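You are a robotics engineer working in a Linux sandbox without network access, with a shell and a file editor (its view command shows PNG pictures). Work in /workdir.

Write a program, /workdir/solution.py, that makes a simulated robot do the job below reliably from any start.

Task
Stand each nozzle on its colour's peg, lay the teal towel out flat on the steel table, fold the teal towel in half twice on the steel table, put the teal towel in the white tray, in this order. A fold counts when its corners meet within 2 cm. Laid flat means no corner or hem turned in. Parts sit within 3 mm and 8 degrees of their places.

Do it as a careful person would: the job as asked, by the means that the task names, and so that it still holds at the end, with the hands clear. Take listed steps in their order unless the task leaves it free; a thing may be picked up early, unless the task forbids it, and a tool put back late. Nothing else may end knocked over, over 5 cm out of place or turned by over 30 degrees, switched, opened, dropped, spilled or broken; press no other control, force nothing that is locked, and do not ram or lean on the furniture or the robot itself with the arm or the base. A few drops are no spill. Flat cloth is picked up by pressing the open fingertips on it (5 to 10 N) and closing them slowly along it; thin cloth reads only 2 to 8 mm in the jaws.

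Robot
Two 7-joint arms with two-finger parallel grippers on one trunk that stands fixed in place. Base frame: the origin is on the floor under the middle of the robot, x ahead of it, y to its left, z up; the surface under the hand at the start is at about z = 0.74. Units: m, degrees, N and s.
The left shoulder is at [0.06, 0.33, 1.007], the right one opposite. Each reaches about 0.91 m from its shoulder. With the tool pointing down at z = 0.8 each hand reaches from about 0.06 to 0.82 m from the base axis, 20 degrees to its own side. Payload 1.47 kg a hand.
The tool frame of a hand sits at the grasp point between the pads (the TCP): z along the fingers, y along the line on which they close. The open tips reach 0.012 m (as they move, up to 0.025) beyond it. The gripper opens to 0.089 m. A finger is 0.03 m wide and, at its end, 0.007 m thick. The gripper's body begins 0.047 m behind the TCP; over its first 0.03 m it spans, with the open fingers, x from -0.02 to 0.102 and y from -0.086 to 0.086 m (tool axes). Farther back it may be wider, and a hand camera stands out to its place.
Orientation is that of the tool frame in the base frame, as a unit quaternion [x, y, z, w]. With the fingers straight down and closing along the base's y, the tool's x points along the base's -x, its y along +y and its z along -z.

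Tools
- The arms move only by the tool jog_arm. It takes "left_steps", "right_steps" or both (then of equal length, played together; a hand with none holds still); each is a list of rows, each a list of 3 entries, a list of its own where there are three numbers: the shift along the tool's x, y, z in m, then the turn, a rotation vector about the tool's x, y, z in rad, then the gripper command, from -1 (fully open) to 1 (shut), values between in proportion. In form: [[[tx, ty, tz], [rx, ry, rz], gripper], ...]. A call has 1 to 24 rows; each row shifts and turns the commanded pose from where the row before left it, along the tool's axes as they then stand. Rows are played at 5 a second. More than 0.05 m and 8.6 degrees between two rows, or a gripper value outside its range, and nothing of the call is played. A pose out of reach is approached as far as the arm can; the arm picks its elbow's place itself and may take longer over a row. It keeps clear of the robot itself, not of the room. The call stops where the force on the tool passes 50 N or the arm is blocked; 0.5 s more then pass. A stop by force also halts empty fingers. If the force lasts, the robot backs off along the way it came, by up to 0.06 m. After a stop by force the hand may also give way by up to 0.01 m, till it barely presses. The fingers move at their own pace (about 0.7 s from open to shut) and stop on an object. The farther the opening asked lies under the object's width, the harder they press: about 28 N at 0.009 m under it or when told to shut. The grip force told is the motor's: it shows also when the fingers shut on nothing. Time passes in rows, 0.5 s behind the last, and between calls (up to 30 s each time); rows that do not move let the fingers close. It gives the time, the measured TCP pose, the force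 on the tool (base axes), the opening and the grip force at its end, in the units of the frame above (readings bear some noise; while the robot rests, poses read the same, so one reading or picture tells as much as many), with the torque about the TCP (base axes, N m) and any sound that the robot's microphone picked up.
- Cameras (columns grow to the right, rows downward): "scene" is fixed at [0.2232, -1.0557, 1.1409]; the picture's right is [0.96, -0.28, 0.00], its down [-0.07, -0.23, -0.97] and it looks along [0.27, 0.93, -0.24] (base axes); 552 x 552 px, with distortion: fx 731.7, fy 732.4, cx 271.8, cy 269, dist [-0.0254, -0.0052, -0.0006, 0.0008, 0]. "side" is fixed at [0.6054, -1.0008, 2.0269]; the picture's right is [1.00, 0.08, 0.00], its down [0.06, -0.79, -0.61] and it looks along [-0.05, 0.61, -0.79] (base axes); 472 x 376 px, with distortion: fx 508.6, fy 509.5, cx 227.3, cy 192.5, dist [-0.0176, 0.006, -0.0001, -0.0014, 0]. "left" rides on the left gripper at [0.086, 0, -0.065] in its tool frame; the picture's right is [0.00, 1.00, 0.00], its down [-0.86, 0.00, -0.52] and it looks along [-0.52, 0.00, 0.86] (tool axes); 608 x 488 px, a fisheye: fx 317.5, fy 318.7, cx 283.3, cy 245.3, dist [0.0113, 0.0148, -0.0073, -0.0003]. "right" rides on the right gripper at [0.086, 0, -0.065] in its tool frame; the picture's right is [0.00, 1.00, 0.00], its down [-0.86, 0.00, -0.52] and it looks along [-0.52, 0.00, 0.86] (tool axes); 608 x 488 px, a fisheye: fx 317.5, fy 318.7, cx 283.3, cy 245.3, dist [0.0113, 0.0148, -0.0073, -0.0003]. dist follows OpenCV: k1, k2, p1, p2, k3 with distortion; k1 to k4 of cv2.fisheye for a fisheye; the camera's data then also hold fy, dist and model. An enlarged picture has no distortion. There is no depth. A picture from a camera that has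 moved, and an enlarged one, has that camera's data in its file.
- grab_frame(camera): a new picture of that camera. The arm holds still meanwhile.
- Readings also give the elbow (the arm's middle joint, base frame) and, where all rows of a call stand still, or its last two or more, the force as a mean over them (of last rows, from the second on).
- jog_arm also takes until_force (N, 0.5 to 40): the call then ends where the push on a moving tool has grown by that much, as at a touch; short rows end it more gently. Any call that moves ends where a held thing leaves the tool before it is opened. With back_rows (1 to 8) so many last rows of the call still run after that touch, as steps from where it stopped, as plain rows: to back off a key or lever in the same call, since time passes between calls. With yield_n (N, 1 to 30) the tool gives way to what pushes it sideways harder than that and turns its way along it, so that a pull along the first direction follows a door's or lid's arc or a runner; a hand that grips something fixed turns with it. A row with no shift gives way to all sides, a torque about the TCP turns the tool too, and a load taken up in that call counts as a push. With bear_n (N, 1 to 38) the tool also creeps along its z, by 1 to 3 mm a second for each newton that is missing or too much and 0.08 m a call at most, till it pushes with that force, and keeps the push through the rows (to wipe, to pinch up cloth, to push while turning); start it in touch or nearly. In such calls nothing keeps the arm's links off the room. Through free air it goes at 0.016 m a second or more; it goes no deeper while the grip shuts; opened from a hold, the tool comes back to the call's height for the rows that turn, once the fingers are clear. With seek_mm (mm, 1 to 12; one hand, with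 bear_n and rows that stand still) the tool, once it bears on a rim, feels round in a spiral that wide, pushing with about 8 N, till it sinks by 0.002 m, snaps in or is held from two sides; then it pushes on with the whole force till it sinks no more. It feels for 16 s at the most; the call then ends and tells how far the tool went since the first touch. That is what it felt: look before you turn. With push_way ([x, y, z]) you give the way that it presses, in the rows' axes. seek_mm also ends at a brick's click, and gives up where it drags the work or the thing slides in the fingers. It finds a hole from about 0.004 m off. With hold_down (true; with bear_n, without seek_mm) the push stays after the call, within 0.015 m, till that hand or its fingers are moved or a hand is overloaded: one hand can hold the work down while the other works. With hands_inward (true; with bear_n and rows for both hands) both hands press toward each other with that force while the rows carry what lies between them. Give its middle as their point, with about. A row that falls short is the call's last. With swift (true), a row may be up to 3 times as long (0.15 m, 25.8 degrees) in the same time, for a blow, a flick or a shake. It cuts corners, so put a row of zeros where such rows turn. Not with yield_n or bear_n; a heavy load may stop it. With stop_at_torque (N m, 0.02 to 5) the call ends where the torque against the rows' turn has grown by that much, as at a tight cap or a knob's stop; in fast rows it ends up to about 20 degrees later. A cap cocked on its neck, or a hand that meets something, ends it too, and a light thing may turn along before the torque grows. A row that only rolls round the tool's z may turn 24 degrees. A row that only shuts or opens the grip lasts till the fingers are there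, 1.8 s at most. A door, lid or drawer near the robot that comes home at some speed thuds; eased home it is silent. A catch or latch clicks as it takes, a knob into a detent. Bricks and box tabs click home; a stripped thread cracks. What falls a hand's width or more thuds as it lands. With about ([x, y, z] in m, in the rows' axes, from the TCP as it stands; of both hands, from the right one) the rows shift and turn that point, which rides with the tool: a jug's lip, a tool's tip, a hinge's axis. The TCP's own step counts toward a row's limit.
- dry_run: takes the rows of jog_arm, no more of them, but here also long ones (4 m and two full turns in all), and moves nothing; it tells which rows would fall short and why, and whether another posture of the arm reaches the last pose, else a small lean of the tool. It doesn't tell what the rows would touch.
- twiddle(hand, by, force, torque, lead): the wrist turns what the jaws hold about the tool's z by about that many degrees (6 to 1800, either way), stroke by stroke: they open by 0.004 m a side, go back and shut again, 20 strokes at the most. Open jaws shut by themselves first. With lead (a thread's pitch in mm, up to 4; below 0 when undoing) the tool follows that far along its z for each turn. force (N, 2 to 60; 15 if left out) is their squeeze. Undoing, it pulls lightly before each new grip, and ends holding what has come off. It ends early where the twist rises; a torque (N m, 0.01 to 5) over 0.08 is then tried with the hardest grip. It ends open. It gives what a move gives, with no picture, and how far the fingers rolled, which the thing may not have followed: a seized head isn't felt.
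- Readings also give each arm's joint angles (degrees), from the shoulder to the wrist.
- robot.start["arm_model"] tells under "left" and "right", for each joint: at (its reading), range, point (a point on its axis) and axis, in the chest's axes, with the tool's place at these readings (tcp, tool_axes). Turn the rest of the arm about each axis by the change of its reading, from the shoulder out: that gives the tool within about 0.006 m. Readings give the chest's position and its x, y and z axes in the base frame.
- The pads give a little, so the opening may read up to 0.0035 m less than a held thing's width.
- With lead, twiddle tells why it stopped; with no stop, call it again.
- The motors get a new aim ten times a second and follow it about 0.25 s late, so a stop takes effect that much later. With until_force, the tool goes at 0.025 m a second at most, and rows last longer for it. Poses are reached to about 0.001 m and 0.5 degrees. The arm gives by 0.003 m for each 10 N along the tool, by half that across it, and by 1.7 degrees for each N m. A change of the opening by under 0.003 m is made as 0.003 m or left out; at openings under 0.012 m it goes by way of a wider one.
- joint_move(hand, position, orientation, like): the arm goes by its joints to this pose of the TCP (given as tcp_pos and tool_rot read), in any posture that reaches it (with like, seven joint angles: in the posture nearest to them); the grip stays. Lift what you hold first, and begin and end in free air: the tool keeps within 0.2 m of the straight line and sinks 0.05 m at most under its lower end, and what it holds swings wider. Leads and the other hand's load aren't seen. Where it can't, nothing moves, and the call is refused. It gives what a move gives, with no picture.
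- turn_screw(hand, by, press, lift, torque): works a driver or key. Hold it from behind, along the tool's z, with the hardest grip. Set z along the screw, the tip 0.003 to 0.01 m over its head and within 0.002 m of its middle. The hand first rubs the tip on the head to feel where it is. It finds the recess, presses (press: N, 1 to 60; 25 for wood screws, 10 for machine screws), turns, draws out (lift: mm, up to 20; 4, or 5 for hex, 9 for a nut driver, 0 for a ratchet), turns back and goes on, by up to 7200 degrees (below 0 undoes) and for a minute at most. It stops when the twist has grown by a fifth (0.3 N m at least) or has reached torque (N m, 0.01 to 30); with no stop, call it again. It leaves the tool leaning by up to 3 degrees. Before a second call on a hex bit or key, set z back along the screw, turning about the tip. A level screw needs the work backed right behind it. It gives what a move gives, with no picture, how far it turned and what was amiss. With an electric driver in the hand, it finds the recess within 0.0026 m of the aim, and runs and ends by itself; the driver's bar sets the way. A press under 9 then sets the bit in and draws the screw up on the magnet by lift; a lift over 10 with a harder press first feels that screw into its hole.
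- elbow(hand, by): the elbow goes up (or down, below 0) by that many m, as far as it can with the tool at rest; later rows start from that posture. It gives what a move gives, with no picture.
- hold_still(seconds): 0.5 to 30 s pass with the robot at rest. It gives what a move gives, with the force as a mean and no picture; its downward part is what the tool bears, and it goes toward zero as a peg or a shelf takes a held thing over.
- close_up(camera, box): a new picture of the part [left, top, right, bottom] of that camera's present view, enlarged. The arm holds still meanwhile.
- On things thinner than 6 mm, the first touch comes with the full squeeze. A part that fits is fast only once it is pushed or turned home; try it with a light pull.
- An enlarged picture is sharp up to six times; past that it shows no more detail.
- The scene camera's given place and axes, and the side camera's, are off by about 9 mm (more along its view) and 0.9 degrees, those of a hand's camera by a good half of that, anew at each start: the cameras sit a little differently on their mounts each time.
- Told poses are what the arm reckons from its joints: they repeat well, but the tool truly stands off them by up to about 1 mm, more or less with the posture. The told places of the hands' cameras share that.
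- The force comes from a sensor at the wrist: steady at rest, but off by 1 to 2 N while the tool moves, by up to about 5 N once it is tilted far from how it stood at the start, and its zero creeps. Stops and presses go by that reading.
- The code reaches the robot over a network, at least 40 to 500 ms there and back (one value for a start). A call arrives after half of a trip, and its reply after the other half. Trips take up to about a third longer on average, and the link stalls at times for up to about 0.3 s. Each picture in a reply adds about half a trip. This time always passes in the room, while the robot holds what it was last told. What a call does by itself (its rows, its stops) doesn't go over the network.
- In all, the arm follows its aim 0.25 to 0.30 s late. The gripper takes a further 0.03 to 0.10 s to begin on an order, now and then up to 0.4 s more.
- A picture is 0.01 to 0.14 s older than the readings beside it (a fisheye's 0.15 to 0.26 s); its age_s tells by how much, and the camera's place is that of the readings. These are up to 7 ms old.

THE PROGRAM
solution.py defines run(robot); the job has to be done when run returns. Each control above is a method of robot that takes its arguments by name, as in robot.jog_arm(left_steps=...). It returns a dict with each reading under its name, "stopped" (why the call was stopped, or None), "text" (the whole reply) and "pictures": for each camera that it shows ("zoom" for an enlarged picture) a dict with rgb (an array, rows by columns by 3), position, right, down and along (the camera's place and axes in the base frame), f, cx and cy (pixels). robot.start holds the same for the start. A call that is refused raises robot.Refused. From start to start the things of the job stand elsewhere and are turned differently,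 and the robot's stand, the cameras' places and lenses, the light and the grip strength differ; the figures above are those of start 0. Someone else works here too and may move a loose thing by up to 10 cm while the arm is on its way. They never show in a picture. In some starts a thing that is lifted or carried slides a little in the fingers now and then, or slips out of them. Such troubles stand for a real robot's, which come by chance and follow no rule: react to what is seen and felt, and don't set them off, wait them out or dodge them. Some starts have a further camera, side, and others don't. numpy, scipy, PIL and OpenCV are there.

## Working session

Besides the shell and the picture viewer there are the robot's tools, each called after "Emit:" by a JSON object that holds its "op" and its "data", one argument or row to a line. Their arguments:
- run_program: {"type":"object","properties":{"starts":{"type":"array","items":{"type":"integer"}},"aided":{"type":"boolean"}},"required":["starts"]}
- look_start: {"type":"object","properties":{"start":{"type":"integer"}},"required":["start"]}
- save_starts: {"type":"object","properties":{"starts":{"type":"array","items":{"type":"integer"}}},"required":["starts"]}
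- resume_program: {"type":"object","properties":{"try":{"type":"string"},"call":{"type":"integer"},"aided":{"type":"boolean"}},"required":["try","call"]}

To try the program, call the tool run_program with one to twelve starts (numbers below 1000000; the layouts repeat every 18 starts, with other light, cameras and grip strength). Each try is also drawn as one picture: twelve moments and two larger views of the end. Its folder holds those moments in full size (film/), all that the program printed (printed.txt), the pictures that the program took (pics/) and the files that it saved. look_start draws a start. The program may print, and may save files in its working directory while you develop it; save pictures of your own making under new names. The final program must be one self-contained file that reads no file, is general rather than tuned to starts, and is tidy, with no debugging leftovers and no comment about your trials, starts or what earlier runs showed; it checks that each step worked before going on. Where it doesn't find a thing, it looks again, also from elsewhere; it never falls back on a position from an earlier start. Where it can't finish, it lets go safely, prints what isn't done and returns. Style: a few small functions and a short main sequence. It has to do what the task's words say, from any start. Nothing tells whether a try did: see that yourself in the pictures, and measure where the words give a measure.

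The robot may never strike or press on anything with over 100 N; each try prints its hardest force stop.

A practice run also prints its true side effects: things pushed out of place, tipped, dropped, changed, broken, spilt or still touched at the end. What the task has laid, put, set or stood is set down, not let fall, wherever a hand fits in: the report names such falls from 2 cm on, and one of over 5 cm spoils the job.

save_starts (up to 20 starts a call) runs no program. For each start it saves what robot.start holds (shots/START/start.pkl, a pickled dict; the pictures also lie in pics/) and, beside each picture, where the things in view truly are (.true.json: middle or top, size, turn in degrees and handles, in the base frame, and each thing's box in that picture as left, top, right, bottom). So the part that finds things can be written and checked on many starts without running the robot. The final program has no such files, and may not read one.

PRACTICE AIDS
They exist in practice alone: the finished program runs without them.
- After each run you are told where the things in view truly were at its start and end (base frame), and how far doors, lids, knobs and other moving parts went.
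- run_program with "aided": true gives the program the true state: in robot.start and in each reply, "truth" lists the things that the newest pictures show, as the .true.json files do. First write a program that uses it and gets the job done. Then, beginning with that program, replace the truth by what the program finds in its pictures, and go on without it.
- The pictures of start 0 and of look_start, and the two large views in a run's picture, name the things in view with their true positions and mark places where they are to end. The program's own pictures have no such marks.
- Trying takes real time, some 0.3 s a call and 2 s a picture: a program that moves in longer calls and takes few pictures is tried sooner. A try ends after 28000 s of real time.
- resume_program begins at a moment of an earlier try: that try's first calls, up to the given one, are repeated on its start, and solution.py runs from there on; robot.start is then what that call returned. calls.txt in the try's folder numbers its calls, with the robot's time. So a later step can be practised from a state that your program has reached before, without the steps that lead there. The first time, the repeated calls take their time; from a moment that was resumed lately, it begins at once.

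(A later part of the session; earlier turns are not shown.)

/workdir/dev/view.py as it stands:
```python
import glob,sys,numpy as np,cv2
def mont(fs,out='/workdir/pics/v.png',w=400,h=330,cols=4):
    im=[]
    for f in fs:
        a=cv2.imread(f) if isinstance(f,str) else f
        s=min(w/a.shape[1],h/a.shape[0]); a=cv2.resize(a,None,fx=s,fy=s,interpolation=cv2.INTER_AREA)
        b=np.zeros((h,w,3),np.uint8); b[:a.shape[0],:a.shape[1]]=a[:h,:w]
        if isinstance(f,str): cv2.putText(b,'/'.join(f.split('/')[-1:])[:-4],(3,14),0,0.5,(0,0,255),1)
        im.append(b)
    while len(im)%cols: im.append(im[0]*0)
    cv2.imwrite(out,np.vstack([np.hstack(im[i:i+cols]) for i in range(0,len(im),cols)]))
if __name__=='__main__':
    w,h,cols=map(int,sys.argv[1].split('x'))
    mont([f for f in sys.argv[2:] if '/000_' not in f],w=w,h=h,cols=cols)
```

```bash
cd /workdir/runs; cat 019_start36/log.txt | cut -c1-220 | head -50; ls 019_start36 019_start46
```

```text
[0 0s] VARIANT {offset:0.028 slack:0.03 hem:[pleat,0.03,0.027] edge:0 seed:7}
[1 1s]   tuck 0.4803 0.4475 [24.8,-16.5,-15.6,122.0,-4.5,74.0,-129.1] [-12.0,-16.0,16.0,122.0,5.0,74.0,-138.0]
[14 17s] calib 21 5 rms mm 0.1095 fix [-0.4092,0.8252,-7.5031,-2.0363,-4.0489,-1.1217,-3.1972,0.8097,1.8285,12.6785,-7.0078,13.7404] pegs [0.5896,0.3356,0.5896,0.2814,0.5896,0.2273,0.5898,0.1731]
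[16 19s]    bare red 1.
[16 19s]    bare yellow 1.
[16 19s]    bare green 1.
[16 19s]    bare blue 1.
[16 19s]    find red [[[0.5061,0.222],0.0007]] [0.508,0.223,0.762]
[16 19s]    find blue [[[0.4969,0.1305],0.0006]] [0.498,0.133,0.762]
[16 19s]    find green [[[0.5002,0.3207],0.0007]] [0.502,0.321,0.762]
[16 19s]    find yellow [[[0.687,0.1136],0.0009]] [0.687,0.114,0.762]
[18 21s]    find red [[[0.5075,0.2227],0.0003]] [0.508,0.223,0.762]
[21 26s]   grip [0.5075,0.2227,0.782,180.0,-0.0,0.0,0.012] 0.0213 [-0.1,0.1,0.0]
[22 27s]   tuck 0.4897 0.4508 [-10.7,9.7,24.5,128.8,-6.2,42.6,18.1] [24.0,9.0,-10.0,129.0,2.0,42.0,12.0]
[26 34s]   seat [0.5899,0.3354,0.7925] 0.0005 [-0.1,-0.1,0.3] 0.0213
[30 38s]    bare red 0.6429
[30 38s]    bare yellow 1.
[30 38s]    bare green 1.
[30 38s]    bare blue 1.
[30 38s]    find blue [[[0.4967,0.1305],0.0005]] [0.498,0.133,0.762]
[30 38s]    find yellow [[[0.6868,0.1139],0.0008]] [0.687,0.114,0.762]
[30 38s]    find green [[[0.5002,0.321],0.0006]] [0.502,0.321,0.762]
[32 41s]    find blue [[[0.4973,0.1321],0.0001]] [0.498,0.133,0.762]
[35 46s]   grip [0.4973,0.1321,0.782,180.0,-0.0,0.0,0.012] 0.0216 [0.2,-0.1,0.1]
[39 52s]   seat [0.5901,0.173,0.7933] 0.0013 [-0.3,0.7,0.5] 0.0216
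[43 55s]    bare red 0.6071
[43 55s]    bare yellow 1.
[43 55s]    bare green 1.
[43 55s]    bare blue 0.6151
[43 55s]    find yellow [[[0.6866,0.1137],0.0006]] [0.687,0.114,0.762]
[43 55s]    find green [[[0.4999,0.3209],0.0005]] [0.502,0.321,0.762]
[45 58s]    find yellow [[[0.7788,0.098],0.0002]] [0.778,0.099,0.762]
[45 58s]   tuck inf 0.4463 [20.8,45.7,-2.6,71.1,1.9,63.2,18.1] [12.0,46.0,11.0,71.0,-9.0,64.0,23.0]
[47 61s]   MISS left [0.7788,0.098,0.842,180.0,-0.0,0.0,0.046] [0.7432,0.1037,0.8431]
[48 61s]    find yellow [[[0.7778,0.0988],0.0007]] [0.778,0.099,0.762]
[49 62s]   MISS left [0.7778,0.0988,0.817,179.8854,0.3438,-0.0003,0.046] [0.744,0.104,0.8409]
[51 67s]   grip [0.744,0.104,0.782,179.8854,0.3438,-0.0003,0.012] 0.012 [0.0,0.1,0.1]
[55 72s]    bare red 0.6905
[55 72s]    bare yellow 1.
[55 72s]    bare green 1.
[55 72s]    bare blue 0.5952
[55 72s]    find yellow [] [0.778,0.099,0.762]
[55 72s]    find green [[[0.4999,0.3214],0.0006]] [0.502,0.321,0.762]
[57 75s]    find green [[[0.5008,0.3205],0.0004]] [0.502,0.321,0.762]
[60 80s]   grip [0.5008,0.3205,0.782,180.0,-0.0,0.0,0.012] 0.0216 [-0.2,-0.1,0.4]
[64 85s]   seat [0.5885,0.2269,0.7909] -0.0011 [-0.6,0.9,0.3] 0.0216
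[68 89s]    bare red 0.6627
[68 89s]    bare yellow 1.
[68 89s]    bare green 0.1627
[68 89s]    bare blue 0.6151
019_start36:
calls.txt
film
film.png
log.txt
pics
printed.txt
solution.py
trace.txt
truths.txt

019_start46:
calls.txt
film
film.png
log.txt
pics
printed.txt
solution.py
trace.txt
truths.txt
```

```bash
cd /workdir/runs; cat 019_start46/log.txt | cut -c1-200 | sed -n 90,150p | grep -v bare; sed -n '66,72p;117,123p' 019_start46/trace.txt | cut -c1-420; cat 019_start46/printed.txt
```

```text
[123 171s]    find green [[[0.3932,0.2548],0.0018]] [0.391,0.255,0.752]
[123 171s]    find blue [] [0.488,0.231,0.762]
[125 174s]    find green [[[0.3932,0.2561],0.002]] [0.391,0.255,0.752]
[127 176s]    find green [[[0.3935,0.2568],0.0015]] [0.391,0.255,0.752]
[127 176s]   above [0.3931,0.2548] [20.8202,24.3598] 47.5634 {name:green flow nozzle centre:[0.391,0.255,0.752] size:[0.028,0.028,0.044] yaw:-138. tilt:97 foot_top_z:[0.73,0.775]}
[128 179s]   stand up [0.3983,0.2501] 137.5634 0.0038
[134 186s]    find green [[[0.3936,0.2546],0.0017]] [0.391,0.255,0.752]
[134 186s]    find blue [] [0.488,0.231,0.762]
[136 189s]    find green [[[0.3929,0.2554],0.0019]] [0.391,0.255,0.752]
[138 191s]    find green [[[0.3944,0.2563],0.0015]] [0.391,0.255,0.752]
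[138 191s]   above [0.3931,0.2545] [20.9441,24.2255] 46.9089 {name:green flow nozzle centre:[0.391,0.255,0.752] size:[0.028,0.028,0.044] yaw:-138. tilt:97 foot_top_z:[0.73,0.775]}
[139 194s]   stand up [0.3983,0.2497] 136.9089 0.0041
[145 201s]    find green [[[0.3937,0.2545],0.0017]] [0.391,0.255,0.752]
[145 201s]    find blue [] [0.488,0.231,0.762]
[147 203s]    find green [[[0.3932,0.2556],0.002]] [0.391,0.255,0.752]
[149 206s]    find green [[[0.3946,0.2565],0.0015]] [0.391,0.255,0.752]
[149 206s]   above [0.3933,0.2545] [20.8068,24.4976] 47.2185 {name:green flow nozzle centre:[0.391,0.255,0.752] size:[0.028,0.028,0.044] yaw:-138. tilt:97 foot_top_z:[0.73,0.775]}
[150 208s]   stand up [0.3985,0.2497] 137.2185 0.0039
[156 215s]    find green [[[0.3931,0.2546],0.0017]] [0.391,0.255,0.752]
[156 215s]    find blue [] [0.488,0.231,0.762]
[158 217s]    find green [[[0.3926,0.2549],0.0018]] [0.391,0.255,0.752]
[160 220s]    find green [[[0.3936,0.2566],0.0015]] [0.391,0.255,0.752]
[160 220s]   above [0.3931,0.2546] [20.7096,24.5551] 47.1922 {name:green flow nozzle centre:[0.391,0.255,0.752] size:[0.028,0.028,0.044] yaw:-138. tilt:97 foot_top_z:[0.73,0.775]}
[161 222s]   stand up [0.3983,0.2499] 137.1922 0.004
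[167 229s]    find green [[[0.3935,0.2547],0.0018]] [0.391,0.255,0.752]
[167 229s]    find blue [] [0.488,0.231,0.762]
66 grab_frame t=86.3 w=127 {camera:left}  T[[0.476,0.003,0.741],[0.438,-0.102,0.741],[0.54,-0.09,0.741],[0.562,0.047,0.776]] 0.32
67 jog_arm t=89.3 w=131 {left_steps:7 swift:True} l:[0.3978,0.2504,0.8428] F[-0.1,0.1,-0.2] g0.0464/0.0 e[0.052,0.3221,1.304] q[4.3,-11.6,9.0,152.0,3.5,39.3,-33.2]
68 jog_arm t=90.2 w=132 {left_steps:1} l:[0.3987,0.2502,0.8036] F[0.0,-0.3,0.0] g0.0464/0.1 e[0.087,0.32,1.3031] q[4.0,-4.8,9.3,153.5,2.3,31.2,-32.3]
69 jog_arm t=92.6 w=135 {left_steps:1 until_force:6} l:[0.3978,0.2505,0.7715] F[-1.0,-0.4,1.8] g0.046/0.1 e[0.1181,0.318,1.2989] q[3.8,1.4,9.2,154.4,0.3,24.1,-30.9] STOP stopped in row 1 (left hand): the force on the tool changed by as much as was asked; the commanded pose now lies on the row's line, as far along as the tool got | stopped in row 1 (left hand): the force on the tool changed by as much as was asked; th
70 jog_arm t=93.5 w=137 {left_steps:1} l:[0.398,0.2505,0.7716] F[-0.7,-0.5,1.7] g0.046/0.1 e[0.1181,0.318,1.2989] q[3.8,1.4,9.2,154.4,0.4,24.2,-30.9]
71 jog_arm t=94.8 w=138 {left_steps:2} l:[0.3981,0.25,0.8515] F[-0.6,0.1,-0.2] g0.0464/0.1 e[0.044,0.3232,1.3038] q[4.4,-12.9,9.0,151.5,3.7,41.3,-33.3]
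72 jog_arm t=96.1 w=140 {left_steps:3 swift:True} l:[0.3798,0.254,0.9791] F[-0.1,0.0,-0.6] g0.0884/0.0 e[-0.0869,0.3131,1.265] q[-1.5,-39.6,14.7,151.4,8.4,55.8,6.8]
117 jog_arm t=163.3 w=243 {left_steps:2} l:[0.5303,0.2817,0.7824] F[0.0,-0.2,0.6] g0.0212/23.9 e[0.2031,0.3511,1.267] q[-15.9,19.3,21.6,127.8,-12.6,34.5,14.8] | stops so far: 1
118 jog_arm t=164.4 w=246 {left_steps:2} l:[0.5299,0.2817,0.8401] F[0.0,-0.1,-0.1] g0.0212/24.1 e[0.1681,0.342,1.284] q[-17.5,11.6,23.8,126.4,-7.1,42.9,10.9] | stops so far: 1
119 jog_arm t=166.0 w=248 {left_steps:4} l:[0.4397,0.175,0.8395] F[0.2,-0.1,0.0] g0.0116/0.1 e[0.111,0.3099,1.2999] q[-8.9,0.5,31.2,139.8,-0.9,39.6,22.9] STOP stopped in row 4 (left hand): the held thing left the tool; the commanded pose is now the measured one | stops so far: 1 | stopped in row 4 (left hand): the held thing left the tool; the commanded pose is now the measured one
120 jog_arm t=167.3 w=250 {left_steps:1} l:[0.4396,0.1749,0.8395] F[0.2,-0.5,0.3] g0.0335/0.0 e[0.111,0.3099,1.2999] q[-8.9,0.5,31.2,139.8,-0.7,39.6,22.7] | stops so far: 1
121 jog_arm t=168.2 w=251 {left_steps:1} l:[0.4398,0.175,0.852] F[0.2,-0.1,0.2] g0.0335/0.1 e[0.1018,0.309,1.3009] q[-8.8,-1.3,31.1,139.1,0.7,41.8,21.6] | stops so far: 1
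122 jog_arm t=170.6 w=253 {left_steps:4 swift:True} l:[0.381,0.255,0.9803] F[0.0,-0.1,0.2] g0.0888/0.0 e[-0.089,0.3,1.2629] q[-5.4,-40.2,17.8,151.1,11.5,56.2,3.9] | stops so far: 1
123 grab_frame t=170.6 w=255 {camera:left}  T[[0.476,0.003,0.741],[0.438,-0.102,0.741],[0.54,-0.09,0.741],[0.562,0.047,0.776]] 0.32
Stopped, as these nozzles are not seated: blue, green. Not done: nozzles on their pegs; towel laid flat and folded twice; towel in the tray.
```

```bash
cd /workdir/dev; cat sh2.py show.py sm.py build.py; grep -l "swift" e*.py; cat old/p7_spread.py | head -120; ls ../runs | tr '\n' ' ' | cut -c1-1500
```

```text
import sys,glob,cv2,os
from view import mont
ims=[]
for r in sys.argv[2:]:
    for f in sorted(glob.glob(f'/workdir/runs/{r}/d*.png')):
        im=cv2.imread(f); cv2.putText(im,r[-2:]+' '+os.path.basename(f)[1:-4],(3,16),0,0.6,(0,0,200),2); ims.append(im)
w=int(sys.argv[1])
mont(ims,w=w,h=int(w*0.78),cols=1600//w)
import sys,glob,cv2,os
from view import mont
d=sorted(glob.glob('/workdir/runs/*'))[-1] if len(sys.argv)<2 or sys.argv[1]=='-' else '/workdir/runs/'+sys.argv[1]
os.system(f"grep -v -e changed -e SPREAD -e press {d}/log.txt | cut -c1-170")
ims=[cv2.imread(f) for f in sorted(glob.glob(d+'/d*.png'))[1:]]+[cv2.imread(f)[130:470,100:500] for f in sorted(glob.glob(d+'/pics/*scene.png')) if '/000' not in f]+[cv2.imread(f) for f in sorted(glob.glob(d+'/pics/*zoom.png'))]
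w=int(sys.argv[2]) if len(sys.argv)>2 else 300
mont(ims,w=w,h=int(w*0.85),cols=1600//w)
import sys,re,glob
for d in sorted(glob.glob(f'/workdir/runs/{sys.argv[1]}')):
    out='== '+d.split('/')[-1]
    for l in open(d+'/log.txt'):
        n,l=re.match(r'\[(\d+) \d+s\] *(.*)',l).groups(); w=l.split()
        if w[0] in('SPREAD','FOLD1','FOLD2','END','REFOLD1','PACKET'):
            o=re.search(r'open ([\d.]+)',l); out+=f"\n{n}:{w[0][:6].replace('SPREAD','')} {o and o.group(1)}"
            if len(sys.argv)>2 and (not o or float(o.group(1))>0.8 or w[0]!='SPREAD'): out+=' '+re.sub(r'open [\d.]+ |size |fill [\d.]+ | flaws.*|sides ','',l[len(w[0]):].replace(', ',','))
        elif w[0]=='first': out+=f" first{w[1][0].upper()}{w[-1]}"
        elif w[0]=='hem': out+=f" HEM{w[1].rstrip('.')} {w[2].replace('0.0','.0')} {' '.join(w[3:])}"
        elif w[0]=='next': out+=f" >{w[1][0].upper()}{w[-1].replace('0.0','.0')}"
        elif w[0]=='changed' and float(w[2])>0.25: out+=f" chg{w[2][:4]}"
        elif w[0]=='lifted': out+=' w'+'/'.join(f"{float(x)*1000:.1f}" for x in w[1].strip('[]').split(','))
        elif w[0]=='taut': out+=f" T{w[1][:5]}"
        elif w[0]=='LOST': out+=f" LOST{w[3][:4]}"
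        elif w[0] in('MISS','caught'): out+=f" {w[0]}{n}"
        elif w[0]=='VARIANT': out+=l[7:]
    print(out)
import sys, glob, re
final = '--final' in sys.argv
extra = [a for a in sys.argv[1:] if a.endswith('.py')]
src = ''.join(open(f).read() for f in sorted(glob.glob('/workdir/dev/p[0-9]*.py')))
if final:
    src = ''.join(l for l in src.splitlines(True) if not l.rstrip().endswith('#D')).rstrip() + '\n'
else:
    src += ''.join('\n' + open(f).read() for f in extra)
    if 'def run(' not in src: src += '\ndef run(robot): pass\n'
    src += '\n' + open('/workdir/dev/dbg.py').read()
    open('/workdir/dev/sol.py', 'w').write(src)
if '--lib' not in sys.argv: open('/workdir/solution.py', 'w').write(src)
compile(src, 's', 'exec')
e11.py
e3.py
e8.py
# ---------------------------------------------------------------- spreading the towel

LAYING = np.array([(-0.01, 0.26), (0.08, 0.22), (0.27, 0.035), (0.30, 0.005)])     # (from the front edge, height)


def tip_grip(hand, tip):
    return corner_grip(tip.place, tip.inward, 50 * SIDE[hand])


def take_first_tip(rig, bench, tray, towel, misses):
    """Pinch what looks most like a corner, or else the cloth's middle; gives the hand that holds it."""
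    depth = ndimage.distance_transform_edt(towel.mask * (GRID[..., 0] > bench.front))
    middle = Tip(GRID[np.unravel_index(depth.argmax(), depth.shape)], heading(90), 60)
    options = [(tip.flaw + 30 * distance(tip.place, SHOULDER[hand][:2]) + 25 * sum(distance(m, tip.place) < 0.03 for m in misses),
                hand, tip) for tip in [*towel.tips(), middle] for hand in HANDS if can_pinch(bench, tray, hand, tip_grip(hand, tip))]
    if not options:
        raise Unfinished("no part of the towel is within reach")
    _, hand, tip = min(options, key=lambda option: option[0])
    note("first", hand, tip, true_index(tip.place))  #D
    park(rig, bench, OTHER[hand])
    if pinch(rig, towel, {hand: tip_grip(hand, tip)}):
        return hand
    misses.append(tip.place)
    return None


def take_trailing_tip(rig, bench, tray, hand):
    """Pinch the corner that trails behind the other hand, which lets go first if it is in the way."""
    anchor = OTHER[hand]
    for _ in range(3):
        rig.go(hand, (bench.front + 0.05, bench.middle + 0.12 * SIDE[hand], 1.02), yaw=180 * SIDE[hand], lean=(20, 0),
               gap=OPEN, swift=True)
        towel = Towel([rig.look(hand)])
        tips = [tip for tip in towel.tips() if can_pinch(bench, tray, hand, tip_grip(hand, tip))
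                and SIDE[hand] * (tip.place[1] - bench.middle) > -0.13]
        tip = max(tips, key=lambda tip: SIDE[hand] * tip.place[1] - 0.0007 * tip.flaw, default=None)
        plan_image("next", towel, bench, [tip.place] if tip else [])  #D
        note("next", hand, tip, tip and true_index(tip.place))  #D
        if holds(rig, anchor) and (tip is None or distance(tip.place, rig.place(anchor)[:2]) < 0.2):
            put_down(rig, bench, anchor)
        elif tip and pinch(rig, towel, {hand: tip_grip(hand, tip)}):
            return True
    return False


def stretch(rig, bench, yaws):
    """Lift the towel by both pinches and draw it taut; gives their distance, or None if one let it slip."""
    span = max(span_of(rig) - 0.04, 0.19)
    rig.move({hand: [rig.pose(hand, z=max(rig.aim[hand][2], TOUCH_Z + 0.08))] for hand in HANDS})
    if carry(rig, bench, span, [(0.13, 0.33)], yaws) and carry(rig, bench, 0.48, [(0.13, 0.33)], until_force=2):
        note("taut", span_of(rig), rig.force("left"), rig.force("right"), rig.width("left"), rig.width("right"))  #D
        return span_of(rig)
    note("LOST in stretch", span_of(rig), rig.width("left"), rig.width("right"))  #D
    return None


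def lay(rig, bench, span, way=1, release="plain"):
    """Lay the hanging towel down, the hands moving away from the robot (`way` 1) or toward it (-1)."""
    stations = LAYING.copy() if way > 0 else LAYING * [-1, 1] + [0.345, 0]
    if release == "drop": stations[-1] += [-0.01 * way, 0.02]  #D
    if not (carry(rig, bench, span, stations[:1]) and carry(rig, bench, span, stations[1:], step=0.03)):
        return set_down(rig, bench)
    outward = {hand: unit([way, SIDE[hand]]) for hand in HANDS}
    zoom(HANDS)  #D
    if release == "reverse":  #D
        rig.move({hand: [rig.pose(hand, z=TOUCH_Z - 0.002)] for hand in HANDS})  #D
        rig.move({hand: [rig.pose(hand, rig.aim[hand][:2] + k * 0.017 * outward[hand], gap=k * 0.034) for k in (0.33, 0.66, 1)] for hand in HANDS})  #D
    if release == "wipe":  #D
        rig.move({hand: [rig.pose(hand, gap=0.014)] for hand in HANDS})  #D
        rig.move({hand: [rig.pose(hand, rig.aim[hand][:2] + 0.03 * outward[hand])] for hand in HANDS}, step=0.01)  #D
        return let_go(rig, HANDS, 0.014)  #D
    let_go(rig, HANDS)


def lay_by_diagonal(rig, bench, tray, anchor):
    """Go hand over hand to the trailing corner until two opposite corners are held; laid so, a long hem lies free."""
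    for attempt in range(4):
        hand = OTHER[anchor]
        trail(rig, bench, anchor)
        if not (holds(rig, anchor) and take_trailing_tip(rig, bench, tray, hand)):
            break
        span = holds(rig, anchor) and stretch(rig, bench, {hand: 200 * SIDE[hand] for hand in HANDS})
        if span and (span > 0.42 or attempt == 3):
            return lay(rig, bench, span - 0.035)
        anchor = hand if holds(rig, hand) else anchor
        if not holds(rig, anchor):
            break
    set_down(rig, bench)


def free_hems(bench, tray, towel):
    """Pairs of tips with what may be a whole long hem between them, as (flaw, {hand: grip}, side of the cloth)."""
    found = []
    for left, right in itertools.permutations(towel.tips(), 2):
        hem = left.place - right.place
        normal = heading(bearing(hem) - 90)
        way = np.sign(normal @ (left.inward + right.inward))
        line = np.linspace(left.place, right.place, 20)[2:-2]
        grips = {hand: corner_grip(tip.place, tip.inward, 45 * SIDE[hand]) for hand, tip in zip(HANDS, (left, right))}
        if (abs(np.linalg.norm(hem) - LENGTH + 0.01) < 0.035 and abs(bearing(hem) - 90) < 50
                and min(left.flaw, right.flaw) < 30 and towel.covers(line + 0.025 * way * normal).mean() > 0.85
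                and towel.covers(line - 0.02 * way * normal).mean() < 0.35
                and all(can_pinch(bench, tray, hand, grip) for hand, grip in grips.items())):
            found.append((2 * min(left.flaw, right.flaw) + 0.3 * max(left.flaw, right.flaw), grips, way))
    return found


def lay_by_hem(rig, bench, towel, grips, way, flip=False, release="plain"):
    """Lift the towel by the ends of a long hem and lay it down again with the other hem trailing."""
    if flip:  #D
        grips = {hand: grip._replace(camera=(225 if way > 0 else -45) * SIDE[hand]) for hand, grip in grips.items()}  #D
    note("hem", way, flip, release, [true_index(g.place) for g in grips.values()])  #D
    if not pinch(rig, towel, grips):
        return
    yaws = {}
    for hand, grip in grips.items():
        yaw = rig.aim[hand][3]
        closing = grip.closing + wrapped(yaw - 90 - grip.closing, 180)
        yaws[hand] = yaw + wrapped(bearing(np.array([way, SIDE[hand] * (1 if flip else -1)])) - closing)
        yaws[hand] = SIDE[hand] * np.clip(SIDE[hand] * yaws[hand], 30, 305)
002_start0 003_start0 004_start1 004_start10 004_start16 004_start17 004_start2 004_start8 005_start10 005_start13 005_start17 006_start10 007_start10 007_start12 007_start15 007_start17 007_start3 007_start8 008_start11 008_start12 008_start6 008_start7 009_start10 009_start12 009_start14 009_start5 009_start7 009_start9 010_start19 010_start24 010_start25 010_start27 010_start29 010_start35 011_start36 011_start37 011_start38 011_start39 011_start41 011_start42 011_start43 011_start45 011_start46 011_start48 011_start49 011_start53 012_start48 013_start48 014_start48 015_start48 016_start48 017_start48 018_start48 019_start27 019_start36 019_start37 019_start38 019_start39 019_start41 019_start42 019_start43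 019_start45 019_start46 019_start49 019_start53 020_start48 021_start48 022_start48 023_start48 024_start48 
```

```bash
cd /workdir/dev; python sm.py '011*' | cut -c1-150 | head -120; python sh2.py 230 011_start37 011_start38 011_start39 011_start41
```

```text
== 011_start36 wipe
108: 0.34 firstR[1,0.004] w2.3 >L[3,.003] w2.3 T0.444
138: 0.6 firstR[0,0.004] w2.1 >L[2,.062] w2.3 T0.394 >R[0,.005] w2.1 T0.408 >L[2,.004] w2.3 T0.417 >R[0,.004] w2.1 T0.400
213: 0.53 HEM-1 False drop [[2,0.019],[0,0.024]] w3.6/2.9 T0.392
232: 0.51 firstL[2,0.021] w3.9 >R[0,.005] w2.1 T0.414 >L[2,.004] w2.1 T0.439
278: 0.59 HEM1 False reverse [[3,0.019],[0,0.017]] w2.3/2.3 T0.349
299: 0.87 HEM-1 False plain [[2,0.014],[1,0.009]] w6.0/2.3 T0.356
321: 0.86 HEM-1 True wipe [[2,0.015],[1,0.01]] w2.9/2.9 T0.329
345: 0.87 firstL[2,0.018] w2.9 >R[0,.006] w0.0 >R[0,.066] w2.9 T0.349 >L[2,.006] w2.1 T0.364 >R[0,.003] w0.0 >R[0,.006] w2.3 T0.436
427: 0.59 firstR[1,0.007] w2.1 >L[3,.057] w3.1 T0.393 >R[1,.005] w2.1 T0.395 >L[0,0.102] >L[0,0.113] w2.3 >R[2,.068] >R[2,.067] w2.9
515: 0.24 firstR[0,0.065] w12.0 >L[2,.078] w2.9 T0.324 >R[0,.071] w12.5 T0.301 >L[2,.005] w0.0 >L[2,.004] w0.0 >L[2,.003] w1.6 T0.390 >R[0,.063] w7.5 
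613: 0.63 HEM-1 False plain [[2,0.007],[0,0.077]] w2.9/2.9 T0.384
== 011_start37 wipe
83: 0.26 firstR[1,0.024] w1.9 >LNone >LNone >LNone
109: 0.27 firstR[3,0.004] w2.4 >L[1,.079] w3.1 T0.351 >R[2,.005] >R[2,.005] w4.3 >L[1,.078] w2.4 T0.329 >R[3,.007] w2.9 T0.382
189: 0.54 firstR[2,0.006] w1.9 >L[0,.067] w3.6 T0.387 >R[3,0.104] >R[3,.083] w3.1 >L[1,.058] >L[1,.055] w2.4 >R[3,.014] w2.9 T0.365
270: 0.53 HEM-1 False drop [[1,0.071],[3,0.042]] w2.4/0.0
284: 0.54 HEM-1 True plain [[1,0.072],[3,0.043]] w2.4/3.6 T0.367
303: 0.54 firstR[3,0.012] w4.8 >L[1,.005] w2.4 T0.385 >R[3,.006] w1.9 T0.433
348: 0.58 HEM-1 False plain [[1,0.06],[3,0.019]] w13.2/1.9 T0.381
367: 0.58 firstL[0,0.005] w2.4 >R[2,.03] w2.4 T0.434
398: 0.54 firstL[1,0.006] w2.9 >R[3,.078] w3.6 T0.360 >L[0,0.103] w2.4 T0.290 >R[3,.059] w2.4 T0.334 >L[1,.007] >L[1,.007] >L[1,.007]
494: 0.42 firstR[2,0.006] w1.9 >L[1,.055] w3.6 T0.354 >R[3,.033] w2.9 T0.322 >L[0,.024] >L[0,.027] w10.3 >R[2,.088] w3.1 T0.280 MISS568 MISS570
573: 0.54 firstL[0,0.006] w2.4 >R[2,.062] w3.6 T0.384 >L[1,.015] >L[1,.01] w4.3 >RNone >RNone >RNone
== 011_start38 open
82: 0.27 firstR[1,0.022] w3.0 >L[2,.052] w3.3 T0.275 >R[1,.052] >R[1,.053] w3.0 >L[3,.032] w3.0 T0.363 >R[1,.031] w3.3 T0.376
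161: 0.43 HEM1 True plain [[3,0.003],[0,0.02]] w3.0/1.9 T0.355
180: 0.96 HEM1 False reverse [[2,0.018],[1,0.02]] w1.9/2.2 T0.367
204: 0.97 HEM-1 False plain [[3,0.01],[0,0.019]] w1.9/2.2 T0.371
226: 0.99 HEM1 True wipe [[2,0.017],[1,0.019]] w1.5/2.2 T0.375
250: 0.99 firstL[3,0.004] w2.2 >R[1,.014] w1.9 T0.436
280: 0.63 firstR[0,0.005] w1.9 >L[2,.084] w2.2 T0.389 >R[0,.015] >R[0,.015] w2.2 >L[3,.012] >L[3,.007] w3.0 >R[1,.012] w3.0 T0.408
363: 0.56 firstR[0,0.005] w0.0
376: 0.55 firstL[2,0.005] w1.5 >R[0,.099] w10.0 LOST0.44 >L[3,.005] w3.0 T0.366 >R[1,.005] w1.9 T0.420
436: 0.62 HEM1 True wipe [[2,0.018],[1,0.019]] w1.9/0.0
450: 0.64 HEM-1 False drop [[3,0.016],[0,0.039]] w3.0/4.1 T0.392
== 011_start39 open
80: 0.29 firstR[1,0.004] w1.9 >L[3,.03] w2.5 T0.416 >R[1,.003] w1.9 T0.414 >L[0,.007] >L[3,.005] w2.5 >R[1,.018] >R[1,.017] >R[1,.019]
178: 0.52 firstL[3,0.061] w2.5 >RNone >RNone >RNone
205: 0.31 firstL[3,0.004] w3.7 >R[1,.003] w1.9 T0.406 >L[3,.033] w8.1 T0.431
252: 0.61 HEM-1 True plain [[3,0.071],[1,0.021]] w4.3/1.9 T0.405
271: 0.53 HEM-1 False reverse [[3,0.024],[0,0.019]] w2.5/1.9 T0.368
293: 0.92 HEM-1 False plain [[3,0.01],[0,0.019]] w2.8/1.9 T0.339
315: 0.9 HEM1 True wipe [[2,0.02],[1,0.015]] w1.9/2.5 T0.363
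340: 0.93 HEM-1 False drop [[2,0.02],[1,0.016]] w2.5/1.9 T0.344
362: 0.92 HEM1 True plain [[3,0.017],[0,0.02]] w2.5/1.9 T0.352
384: 0.84 firstR[0,0.003] w1.9 >L[2,.006] >L[2,.005] >L[2,.005]
435: 0.34 firstR[0,0.03] w2.8 >L[2,.007] w2.5 T0.341 >RNone >RNone >RNone
== 011_start41 open
80: 0.29 firstR[1,0.005] w2.3 >L[3,.002] w2.3 T0.438
110: 0.66 firstR[0,0.005] w2.0 >L[2,.098] w2.3 T0.385 >R[0,.034] w2.3 T0.348 >L[2,.005] w0.0 >L[2,.048] w2.3 T0.362 >R[0,.006] w2.0 T0.408
198: 0.56 firstL[2,0.078] w2.3 >R[1,.01] w3.6 T0.305 >L[3,0.119] w7.6 T0.354 >R[1,.01] w2.6 T0.299 >L[3,.062] w3.6 T0.290
274: 0.44 firstL[2,0.005] w0.7
287: 0.46 firstR[0,0.005] w2.0 >L[2,.003] w2.3 T0.444
317: 0.58 firstL[3,0.005] w2.3 >R[1,.043] w2.3 T0.403 >L[3,.003] w2.3 T0.404 >R[1,.046] w2.3 T0.407 >L[3,.006] w2.3 T0.401
393: 0.55 HEM-1 False drop [[3,0.038],[1,0.002]] w2.6/3.3 T0.393
412: 0.56 HEM1 True plain [[3,0.023],[0,0.02]] w2.3/2.0 T0.336
431: 0.9 HEM-1 False reverse [[3,0.021],[0,0.012]] w2.6/2.3 T0.353
455: 0.95 HEM-1 False plain [[3,0.012],[0,0.014]] w2.3/2.0 T0.339
477: 0.95 w2.6/2.0
495:FOLD1 0.53 w2.6
512:FOLD2 0.28 w3.6
541:END 0.29
== 011_start42 wipe
80: 0.31 firstR[1,0.005] w2.3 >L[2,.016] >L[2,.022] w11.2 >R[1,.011] w3.6 T0.378 >L[3,.007] w2.0 T0.396 >R[1,.012] w2.0 T0.403
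158: 0.55 HEM1 True plain [[3,0.015],[0,0.019]] w2.0/2.0 T0.355
177: 0.99 HEM1 False reverse [[2,0.018],[1,0.014]] w2.0/2.3 T0.354
201: 0.98 HEM-1 False plain [[3,0.021],[0,0.017]] w2.3/2.0 T0.356
223: 0.99 HEM1 True wipe [[2,0.016],[1,0.015]] w2.0/2.3 T0.356
247: 1.0 HEM-1 False drop [[2,0.018],[1,0.014]] w1.6/2.0 T0.360
269: 0.98 HEM1 True plain [[3,0.014],[0,0.019]] w2.0/2.0 T0.358
291: 0.97 HEM1 False reverse [[2,0.019],[1,0.017]] w2.0/2.3 T0.356
315: 0.98 HEM-1 False plain [[3,0.02],[0,0.018]] w2.3/1.6 T0.358
337: 0.97 HEM1 True wipe [[2,0.019],[1,0.015]] w2.0/2.3 T0.353
361: 0.99 w2.0/2.0
381:FOLD1 0.39 w3.6
400:FOLD2 0.2 w13.1
429:END 0.21
== 011_start43 wipe
79: 0.31 firstL[0,0.041] w3.6 >R[2,.006] >R[2,.005] w2.4 >L[0,.007] w0.0 >L[0,.005] w2.0 T0.322 >R[2,.004] w7.6 T0.439
153: 0.61 HEM1 True wipe [[1,0.019],[2,0.019]] w2.0/2.0 T0.357
174: 0.97 HEM1 False drop [[0,0.02],[3,0.018]] w0.0/2.4
190: 0.97 HEM-1 True plain [[1,0.016],[2,0.019]] w2.4/1.5 LOST0.32
217: 0.44 firstL[1,0.065] w3.2 >R[3,.03] >R[3,.034] w2.8 >L[1,.051] w2.8 T0.359 >R[3,.003] w2.4 T0.393 >L[1,.037] w3.2 T0.368
296: 0.55 HEM1 False plain [[0,0.019],[3,0.019]] w2.4/2.4 T0.341
315: 0.95 firstR[2,0.002] w1.5 >L[0,.005] w2.0 T0.469
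346: 0.6 firstL[0,0.045] w2.8 >R[2,.004] w0.0 >R[2,.002] w0.0 >R[2,.004] w0.0
403: 0.3 firstL[0,0.005] w2.0 >R[2,.004] w2.0 T0.435
434: 0.54 firstL[1,0.004] w2.0 >R[3,.024] w2.8 T0.415 >L[1,.009] w2.4 T0.394 >R[3,.002] w3.2 T0.432
495: 0.58 HEM1 False plain [[1,0.01],[2,0.018]] w2.4/2.0 T0.338
== 011_start45 open
113: 0.28 firstR[1,0.004] w2.0 >L[3,.003] w2.5 T0.444
143: 0.62 firstR[0,0.002] w2.0 >L[2,.003] w2.5 T0.395 >R[0,.009] w2.5 T0.379 >L[2,.003] w0.0 >L[2,.007] w3.1 T0.414 >R[0,.005] w2.0 T0.424
229: 0.55 HEM-1 False plain [[2,0.029],[0,0.023]] w9.5/2.5 T0.462
248: 0.57 firstR[0,0.037] w3.1 >L[2,.002] w2.0 T0.398 >R[0,.003] w2.0 T0.451
293: 0.59 firstR[0,0.026] w2.0 >L[2,.011] w3.1 T0.415 >R[0,.005] w2.0 T0.425
339: 0.55 firstR[1,0.012] w2.5 >L[2,.05] w3.1 T0.335 >R[1,.031] w2.5 T0.305 >L[3,0.108] w2.5 T0.295 >R[1,0.1] w3.1 T0.274
414: 0.44 firstL[2,0.003] w2.5 >R[0,.024] w3.1 T0.403 >L[2,.007] w2.5 T0.407 >R[0,.004] w2.0 T0.447
474: 0.56 firstL[3,0.004] w2.5 >R[1,.003] w2.5 T0.432
504: 0.62 HEM1 True wipe [[3,0.017],[0,0.017]] w2.8/2.0 T0.344
525: 0.97 firstR[0,0.005] w2.0 >L[2,.004] w2.5 T0.440
556: 0.59 firstR[0,0.003] w2.0 >L[2,.002] w0.0 >L[2,.002] w1.7 T0.451
== 011_start46 open
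78: 0.32 firstR[1,0.006] w2.0 >L[3,.004] w2.3 T0.450
108: 0.62 firstR[0,0.005] w2.0 >L[2,.004] w2.0 T0.459
139: 0.59 firstR[0,0.031] w2.3 >L[2,.002] w2.0 T0.421
170: 0.58 firstL[2,0.003] w2.0 >R[0,.004] w2.0 T0.448
202: 0.57 firstR[0,0.005] w0.0
215: 0.57 firstL[3,0.016] w2.3 >R[1,.004] w2.9 T0.412 >L[3,.004] w2.3 T0.427
260: 0.62 firstR[0,0.006] w2.0 >L[2,.04] w2.3 T0.409 >R[0,.006] w2.0 T0.411 >L[2,.004] w2.3 T0.433
320: 0.56 firstR[1,0.005] w2.3 >L[3,.009] w2.9 T0.408 >R[1,.005] w2.3 T0.415 >L[3,.027] w2.3 T0.420
380: 0.49 HEM1 False drop [[2,0.02],[1,0.018]] w2.0/2.0 T0.345
399: 0.97 firstL[2,0.004] w2.0 >R[0,.006] w1.6 T0.461
429: 0.58 HEM1 False reverse [[2,0.017],[1,0.019]] w2.0/2.3 T0.345
== 011_start48 open
80: 0.37 firstR[1,0.005] w2.0 >L[3,.004] w2.3 T0.450
110: 0.61 HEM1 False plain [[3,0.017],[0,0.017]] w4.3/2.0 T0.328
129: 0.97 HEM-1 True wipe [[2,0.02],[1,0.018]] w2.0/2.3 T0.350
153: 0.99 HEM-1 False drop [[3,0.015],[0,0.022]] w2.0/2.7 T0.357
175: 0.99 HEM1 True plain [[2,0.016],[1,0.009]] w1.6/2.0 T0.396
```

View /workdir/pics/v.png

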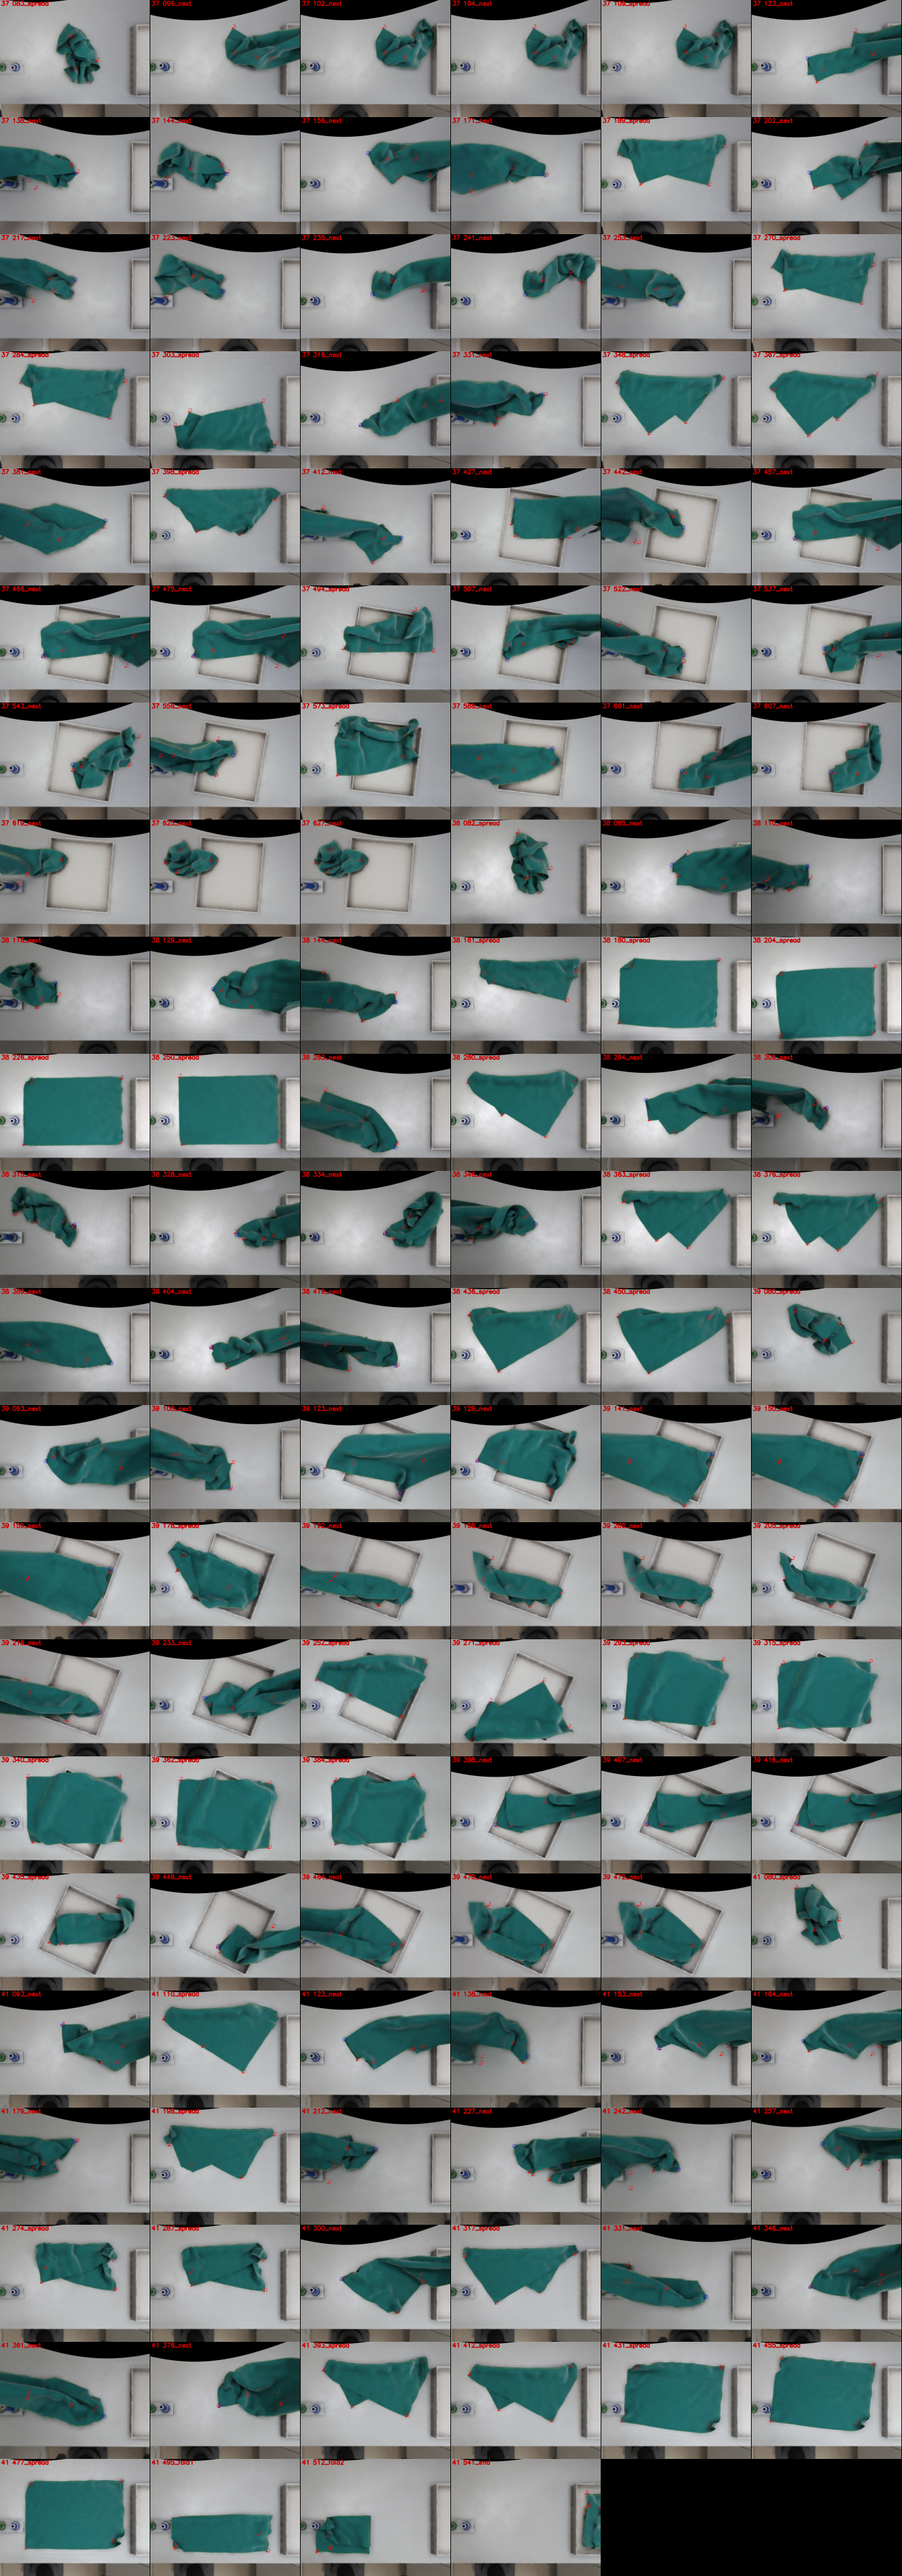

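```bash
cd /workdir/runs; grep grab_frame 024_start48/trace.txt | sed 's/w=[0-9]* //' | cut -c1-170 | tail -22; grep -n "def corner_grip" -A8 ../dev/old/p6_cloth.py; for f in 019_start38 019_start42 019_start45; do grep -h "SPREAD.*err" $f/log.txt | cut -c1-150; done
```

```text
2 grab_frame t=557.9 {camera:left}  T[[0.424,-0.262,0.745],[0.631,-0.248,0.752],[0.659,0.131,0.741],[0.425,0.134,0.741]] 0.89
3 grab_frame t=557.9 {camera:right}  T[[0.424,-0.262,0.745],[0.631,-0.248,0.752],[0.659,0.131,0.741],[0.425,0.134,0.741]] 0.89
5 grab_frame t=562.1 {camera:left}  T[[0.424,-0.262,0.745],[0.631,-0.248,0.752],[0.659,0.131,0.741],[0.425,0.134,0.741]] 0.89
6 grab_frame t=562.1 {camera:right}  T[[0.424,-0.262,0.745],[0.631,-0.248,0.752],[0.659,0.131,0.741],[0.425,0.134,0.741]] 0.89
15 grab_frame t=581.8 {camera:scene}  T[[0.546,-0.262,1.057],[0.517,-0.244,0.862],[0.538,0.136,0.844],[0.544,0.133,1.052]] 0.09
18 grab_frame t=588.6 {camera:scene}  T[[0.666,-0.258,0.741],[0.471,-0.247,0.753],[0.448,0.138,0.741],[0.651,0.131,0.742]] 0.82
27 grab_frame t=598.4 {camera:left}  T[[0.681,-0.248,0.758],[0.501,-0.26,0.753],[0.443,0.122,0.741],[0.651,0.135,0.745]] 0.87
28 grab_frame t=598.4 {camera:right}  T[[0.681,-0.248,0.758],[0.501,-0.26,0.753],[0.443,0.122,0.741],[0.651,0.135,0.745]] 0.87
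39 grab_frame t=617.7 {camera:left}  T[[0.766,-0.235,0.744],[0.504,-0.236,0.753],[0.479,0.144,0.741],[0.727,0.144,0.761]] 0.98
40 grab_frame t=617.7 {camera:right}  T[[0.766,-0.235,0.744],[0.504,-0.236,0.753],[0.479,0.144,0.741],[0.727,0.144,0.761]] 0.98
51 grab_frame t=632.5 {camera:left}  T[[0.757,-0.239,0.744],[0.491,-0.25,0.754],[0.472,0.141,0.741],[0.721,0.138,0.761]] 0.99
52 grab_frame t=632.5 {camera:right}  T[[0.757,-0.239,0.744],[0.491,-0.25,0.754],[0.472,0.141,0.741],[0.721,0.138,0.761]] 0.99
63 grab_frame t=651.0 {camera:left}  T[[0.759,-0.238,0.744],[0.492,-0.246,0.754],[0.477,0.143,0.741],[0.74,0.15,0.753]] 0.99
64 grab_frame t=651.0 {camera:right}  T[[0.759,-0.238,0.744],[0.492,-0.246,0.754],[0.477,0.143,0.741],[0.74,0.15,0.753]] 0.99
9:def corner_grip(place, inward, camera):
10-    return Grip(place + PINCH_INSET * inward, bearing(inward), camera)
11-
12-
13-def grip_pose(rig, hand, grip, z, gap=PINCH_GAP):
14-    """The pose for a grip, leaning only about the jaws' line so that both fingertips stay level."""
15-    need = reaching_lean(hand, (*grip.place, TOUCH_Z))
16-    closing = grip.closing
17-    if need.any():
[136 211s] SPREAD sides 261 234 | 391 380 | 464 451 z[-9, 18, 1, -35] open 0.92 err 25^1 11^18 20^-35 2^-9 | size [0.4,0.26] fill 0.91 blunt [26,26,13
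[159 247s] SPREAD sides 266 271 | 391 391 | 475 474 z[1, 2, 1, 1] open 0.98 err 1^1 7^2 5^1 3^1 | size [0.391,0.276] fill 0.967 blunt [4,7,9,8] flaws 
[174 265s] SPREAD sides 267 270 | 393 379 | 470 470 z[11, 2, 1, 1] open 0.95 err 3^1 3^2 10^1 4^11 | size [0.391,0.271] fill 0.957 blunt [5,11,5,7] fl
[153 233s] SPREAD sides 219 268 | 374 347 | 459 409 z[1, 1, 1, 1] open 0.87 err 6^1 48^1 31^1 9^1 | size [0.378,0.276] fill 0.882 blunt [9,32,44,11] f
[168 251s] SPREAD sides 220 271 | 379 365 | 463 426 z[1, 1, 1, 1] open 0.88 err 4^1 50^1 14^1 5^1 | size [0.377,0.274] fill 0.902 blunt [7,18,43,5] fl
```

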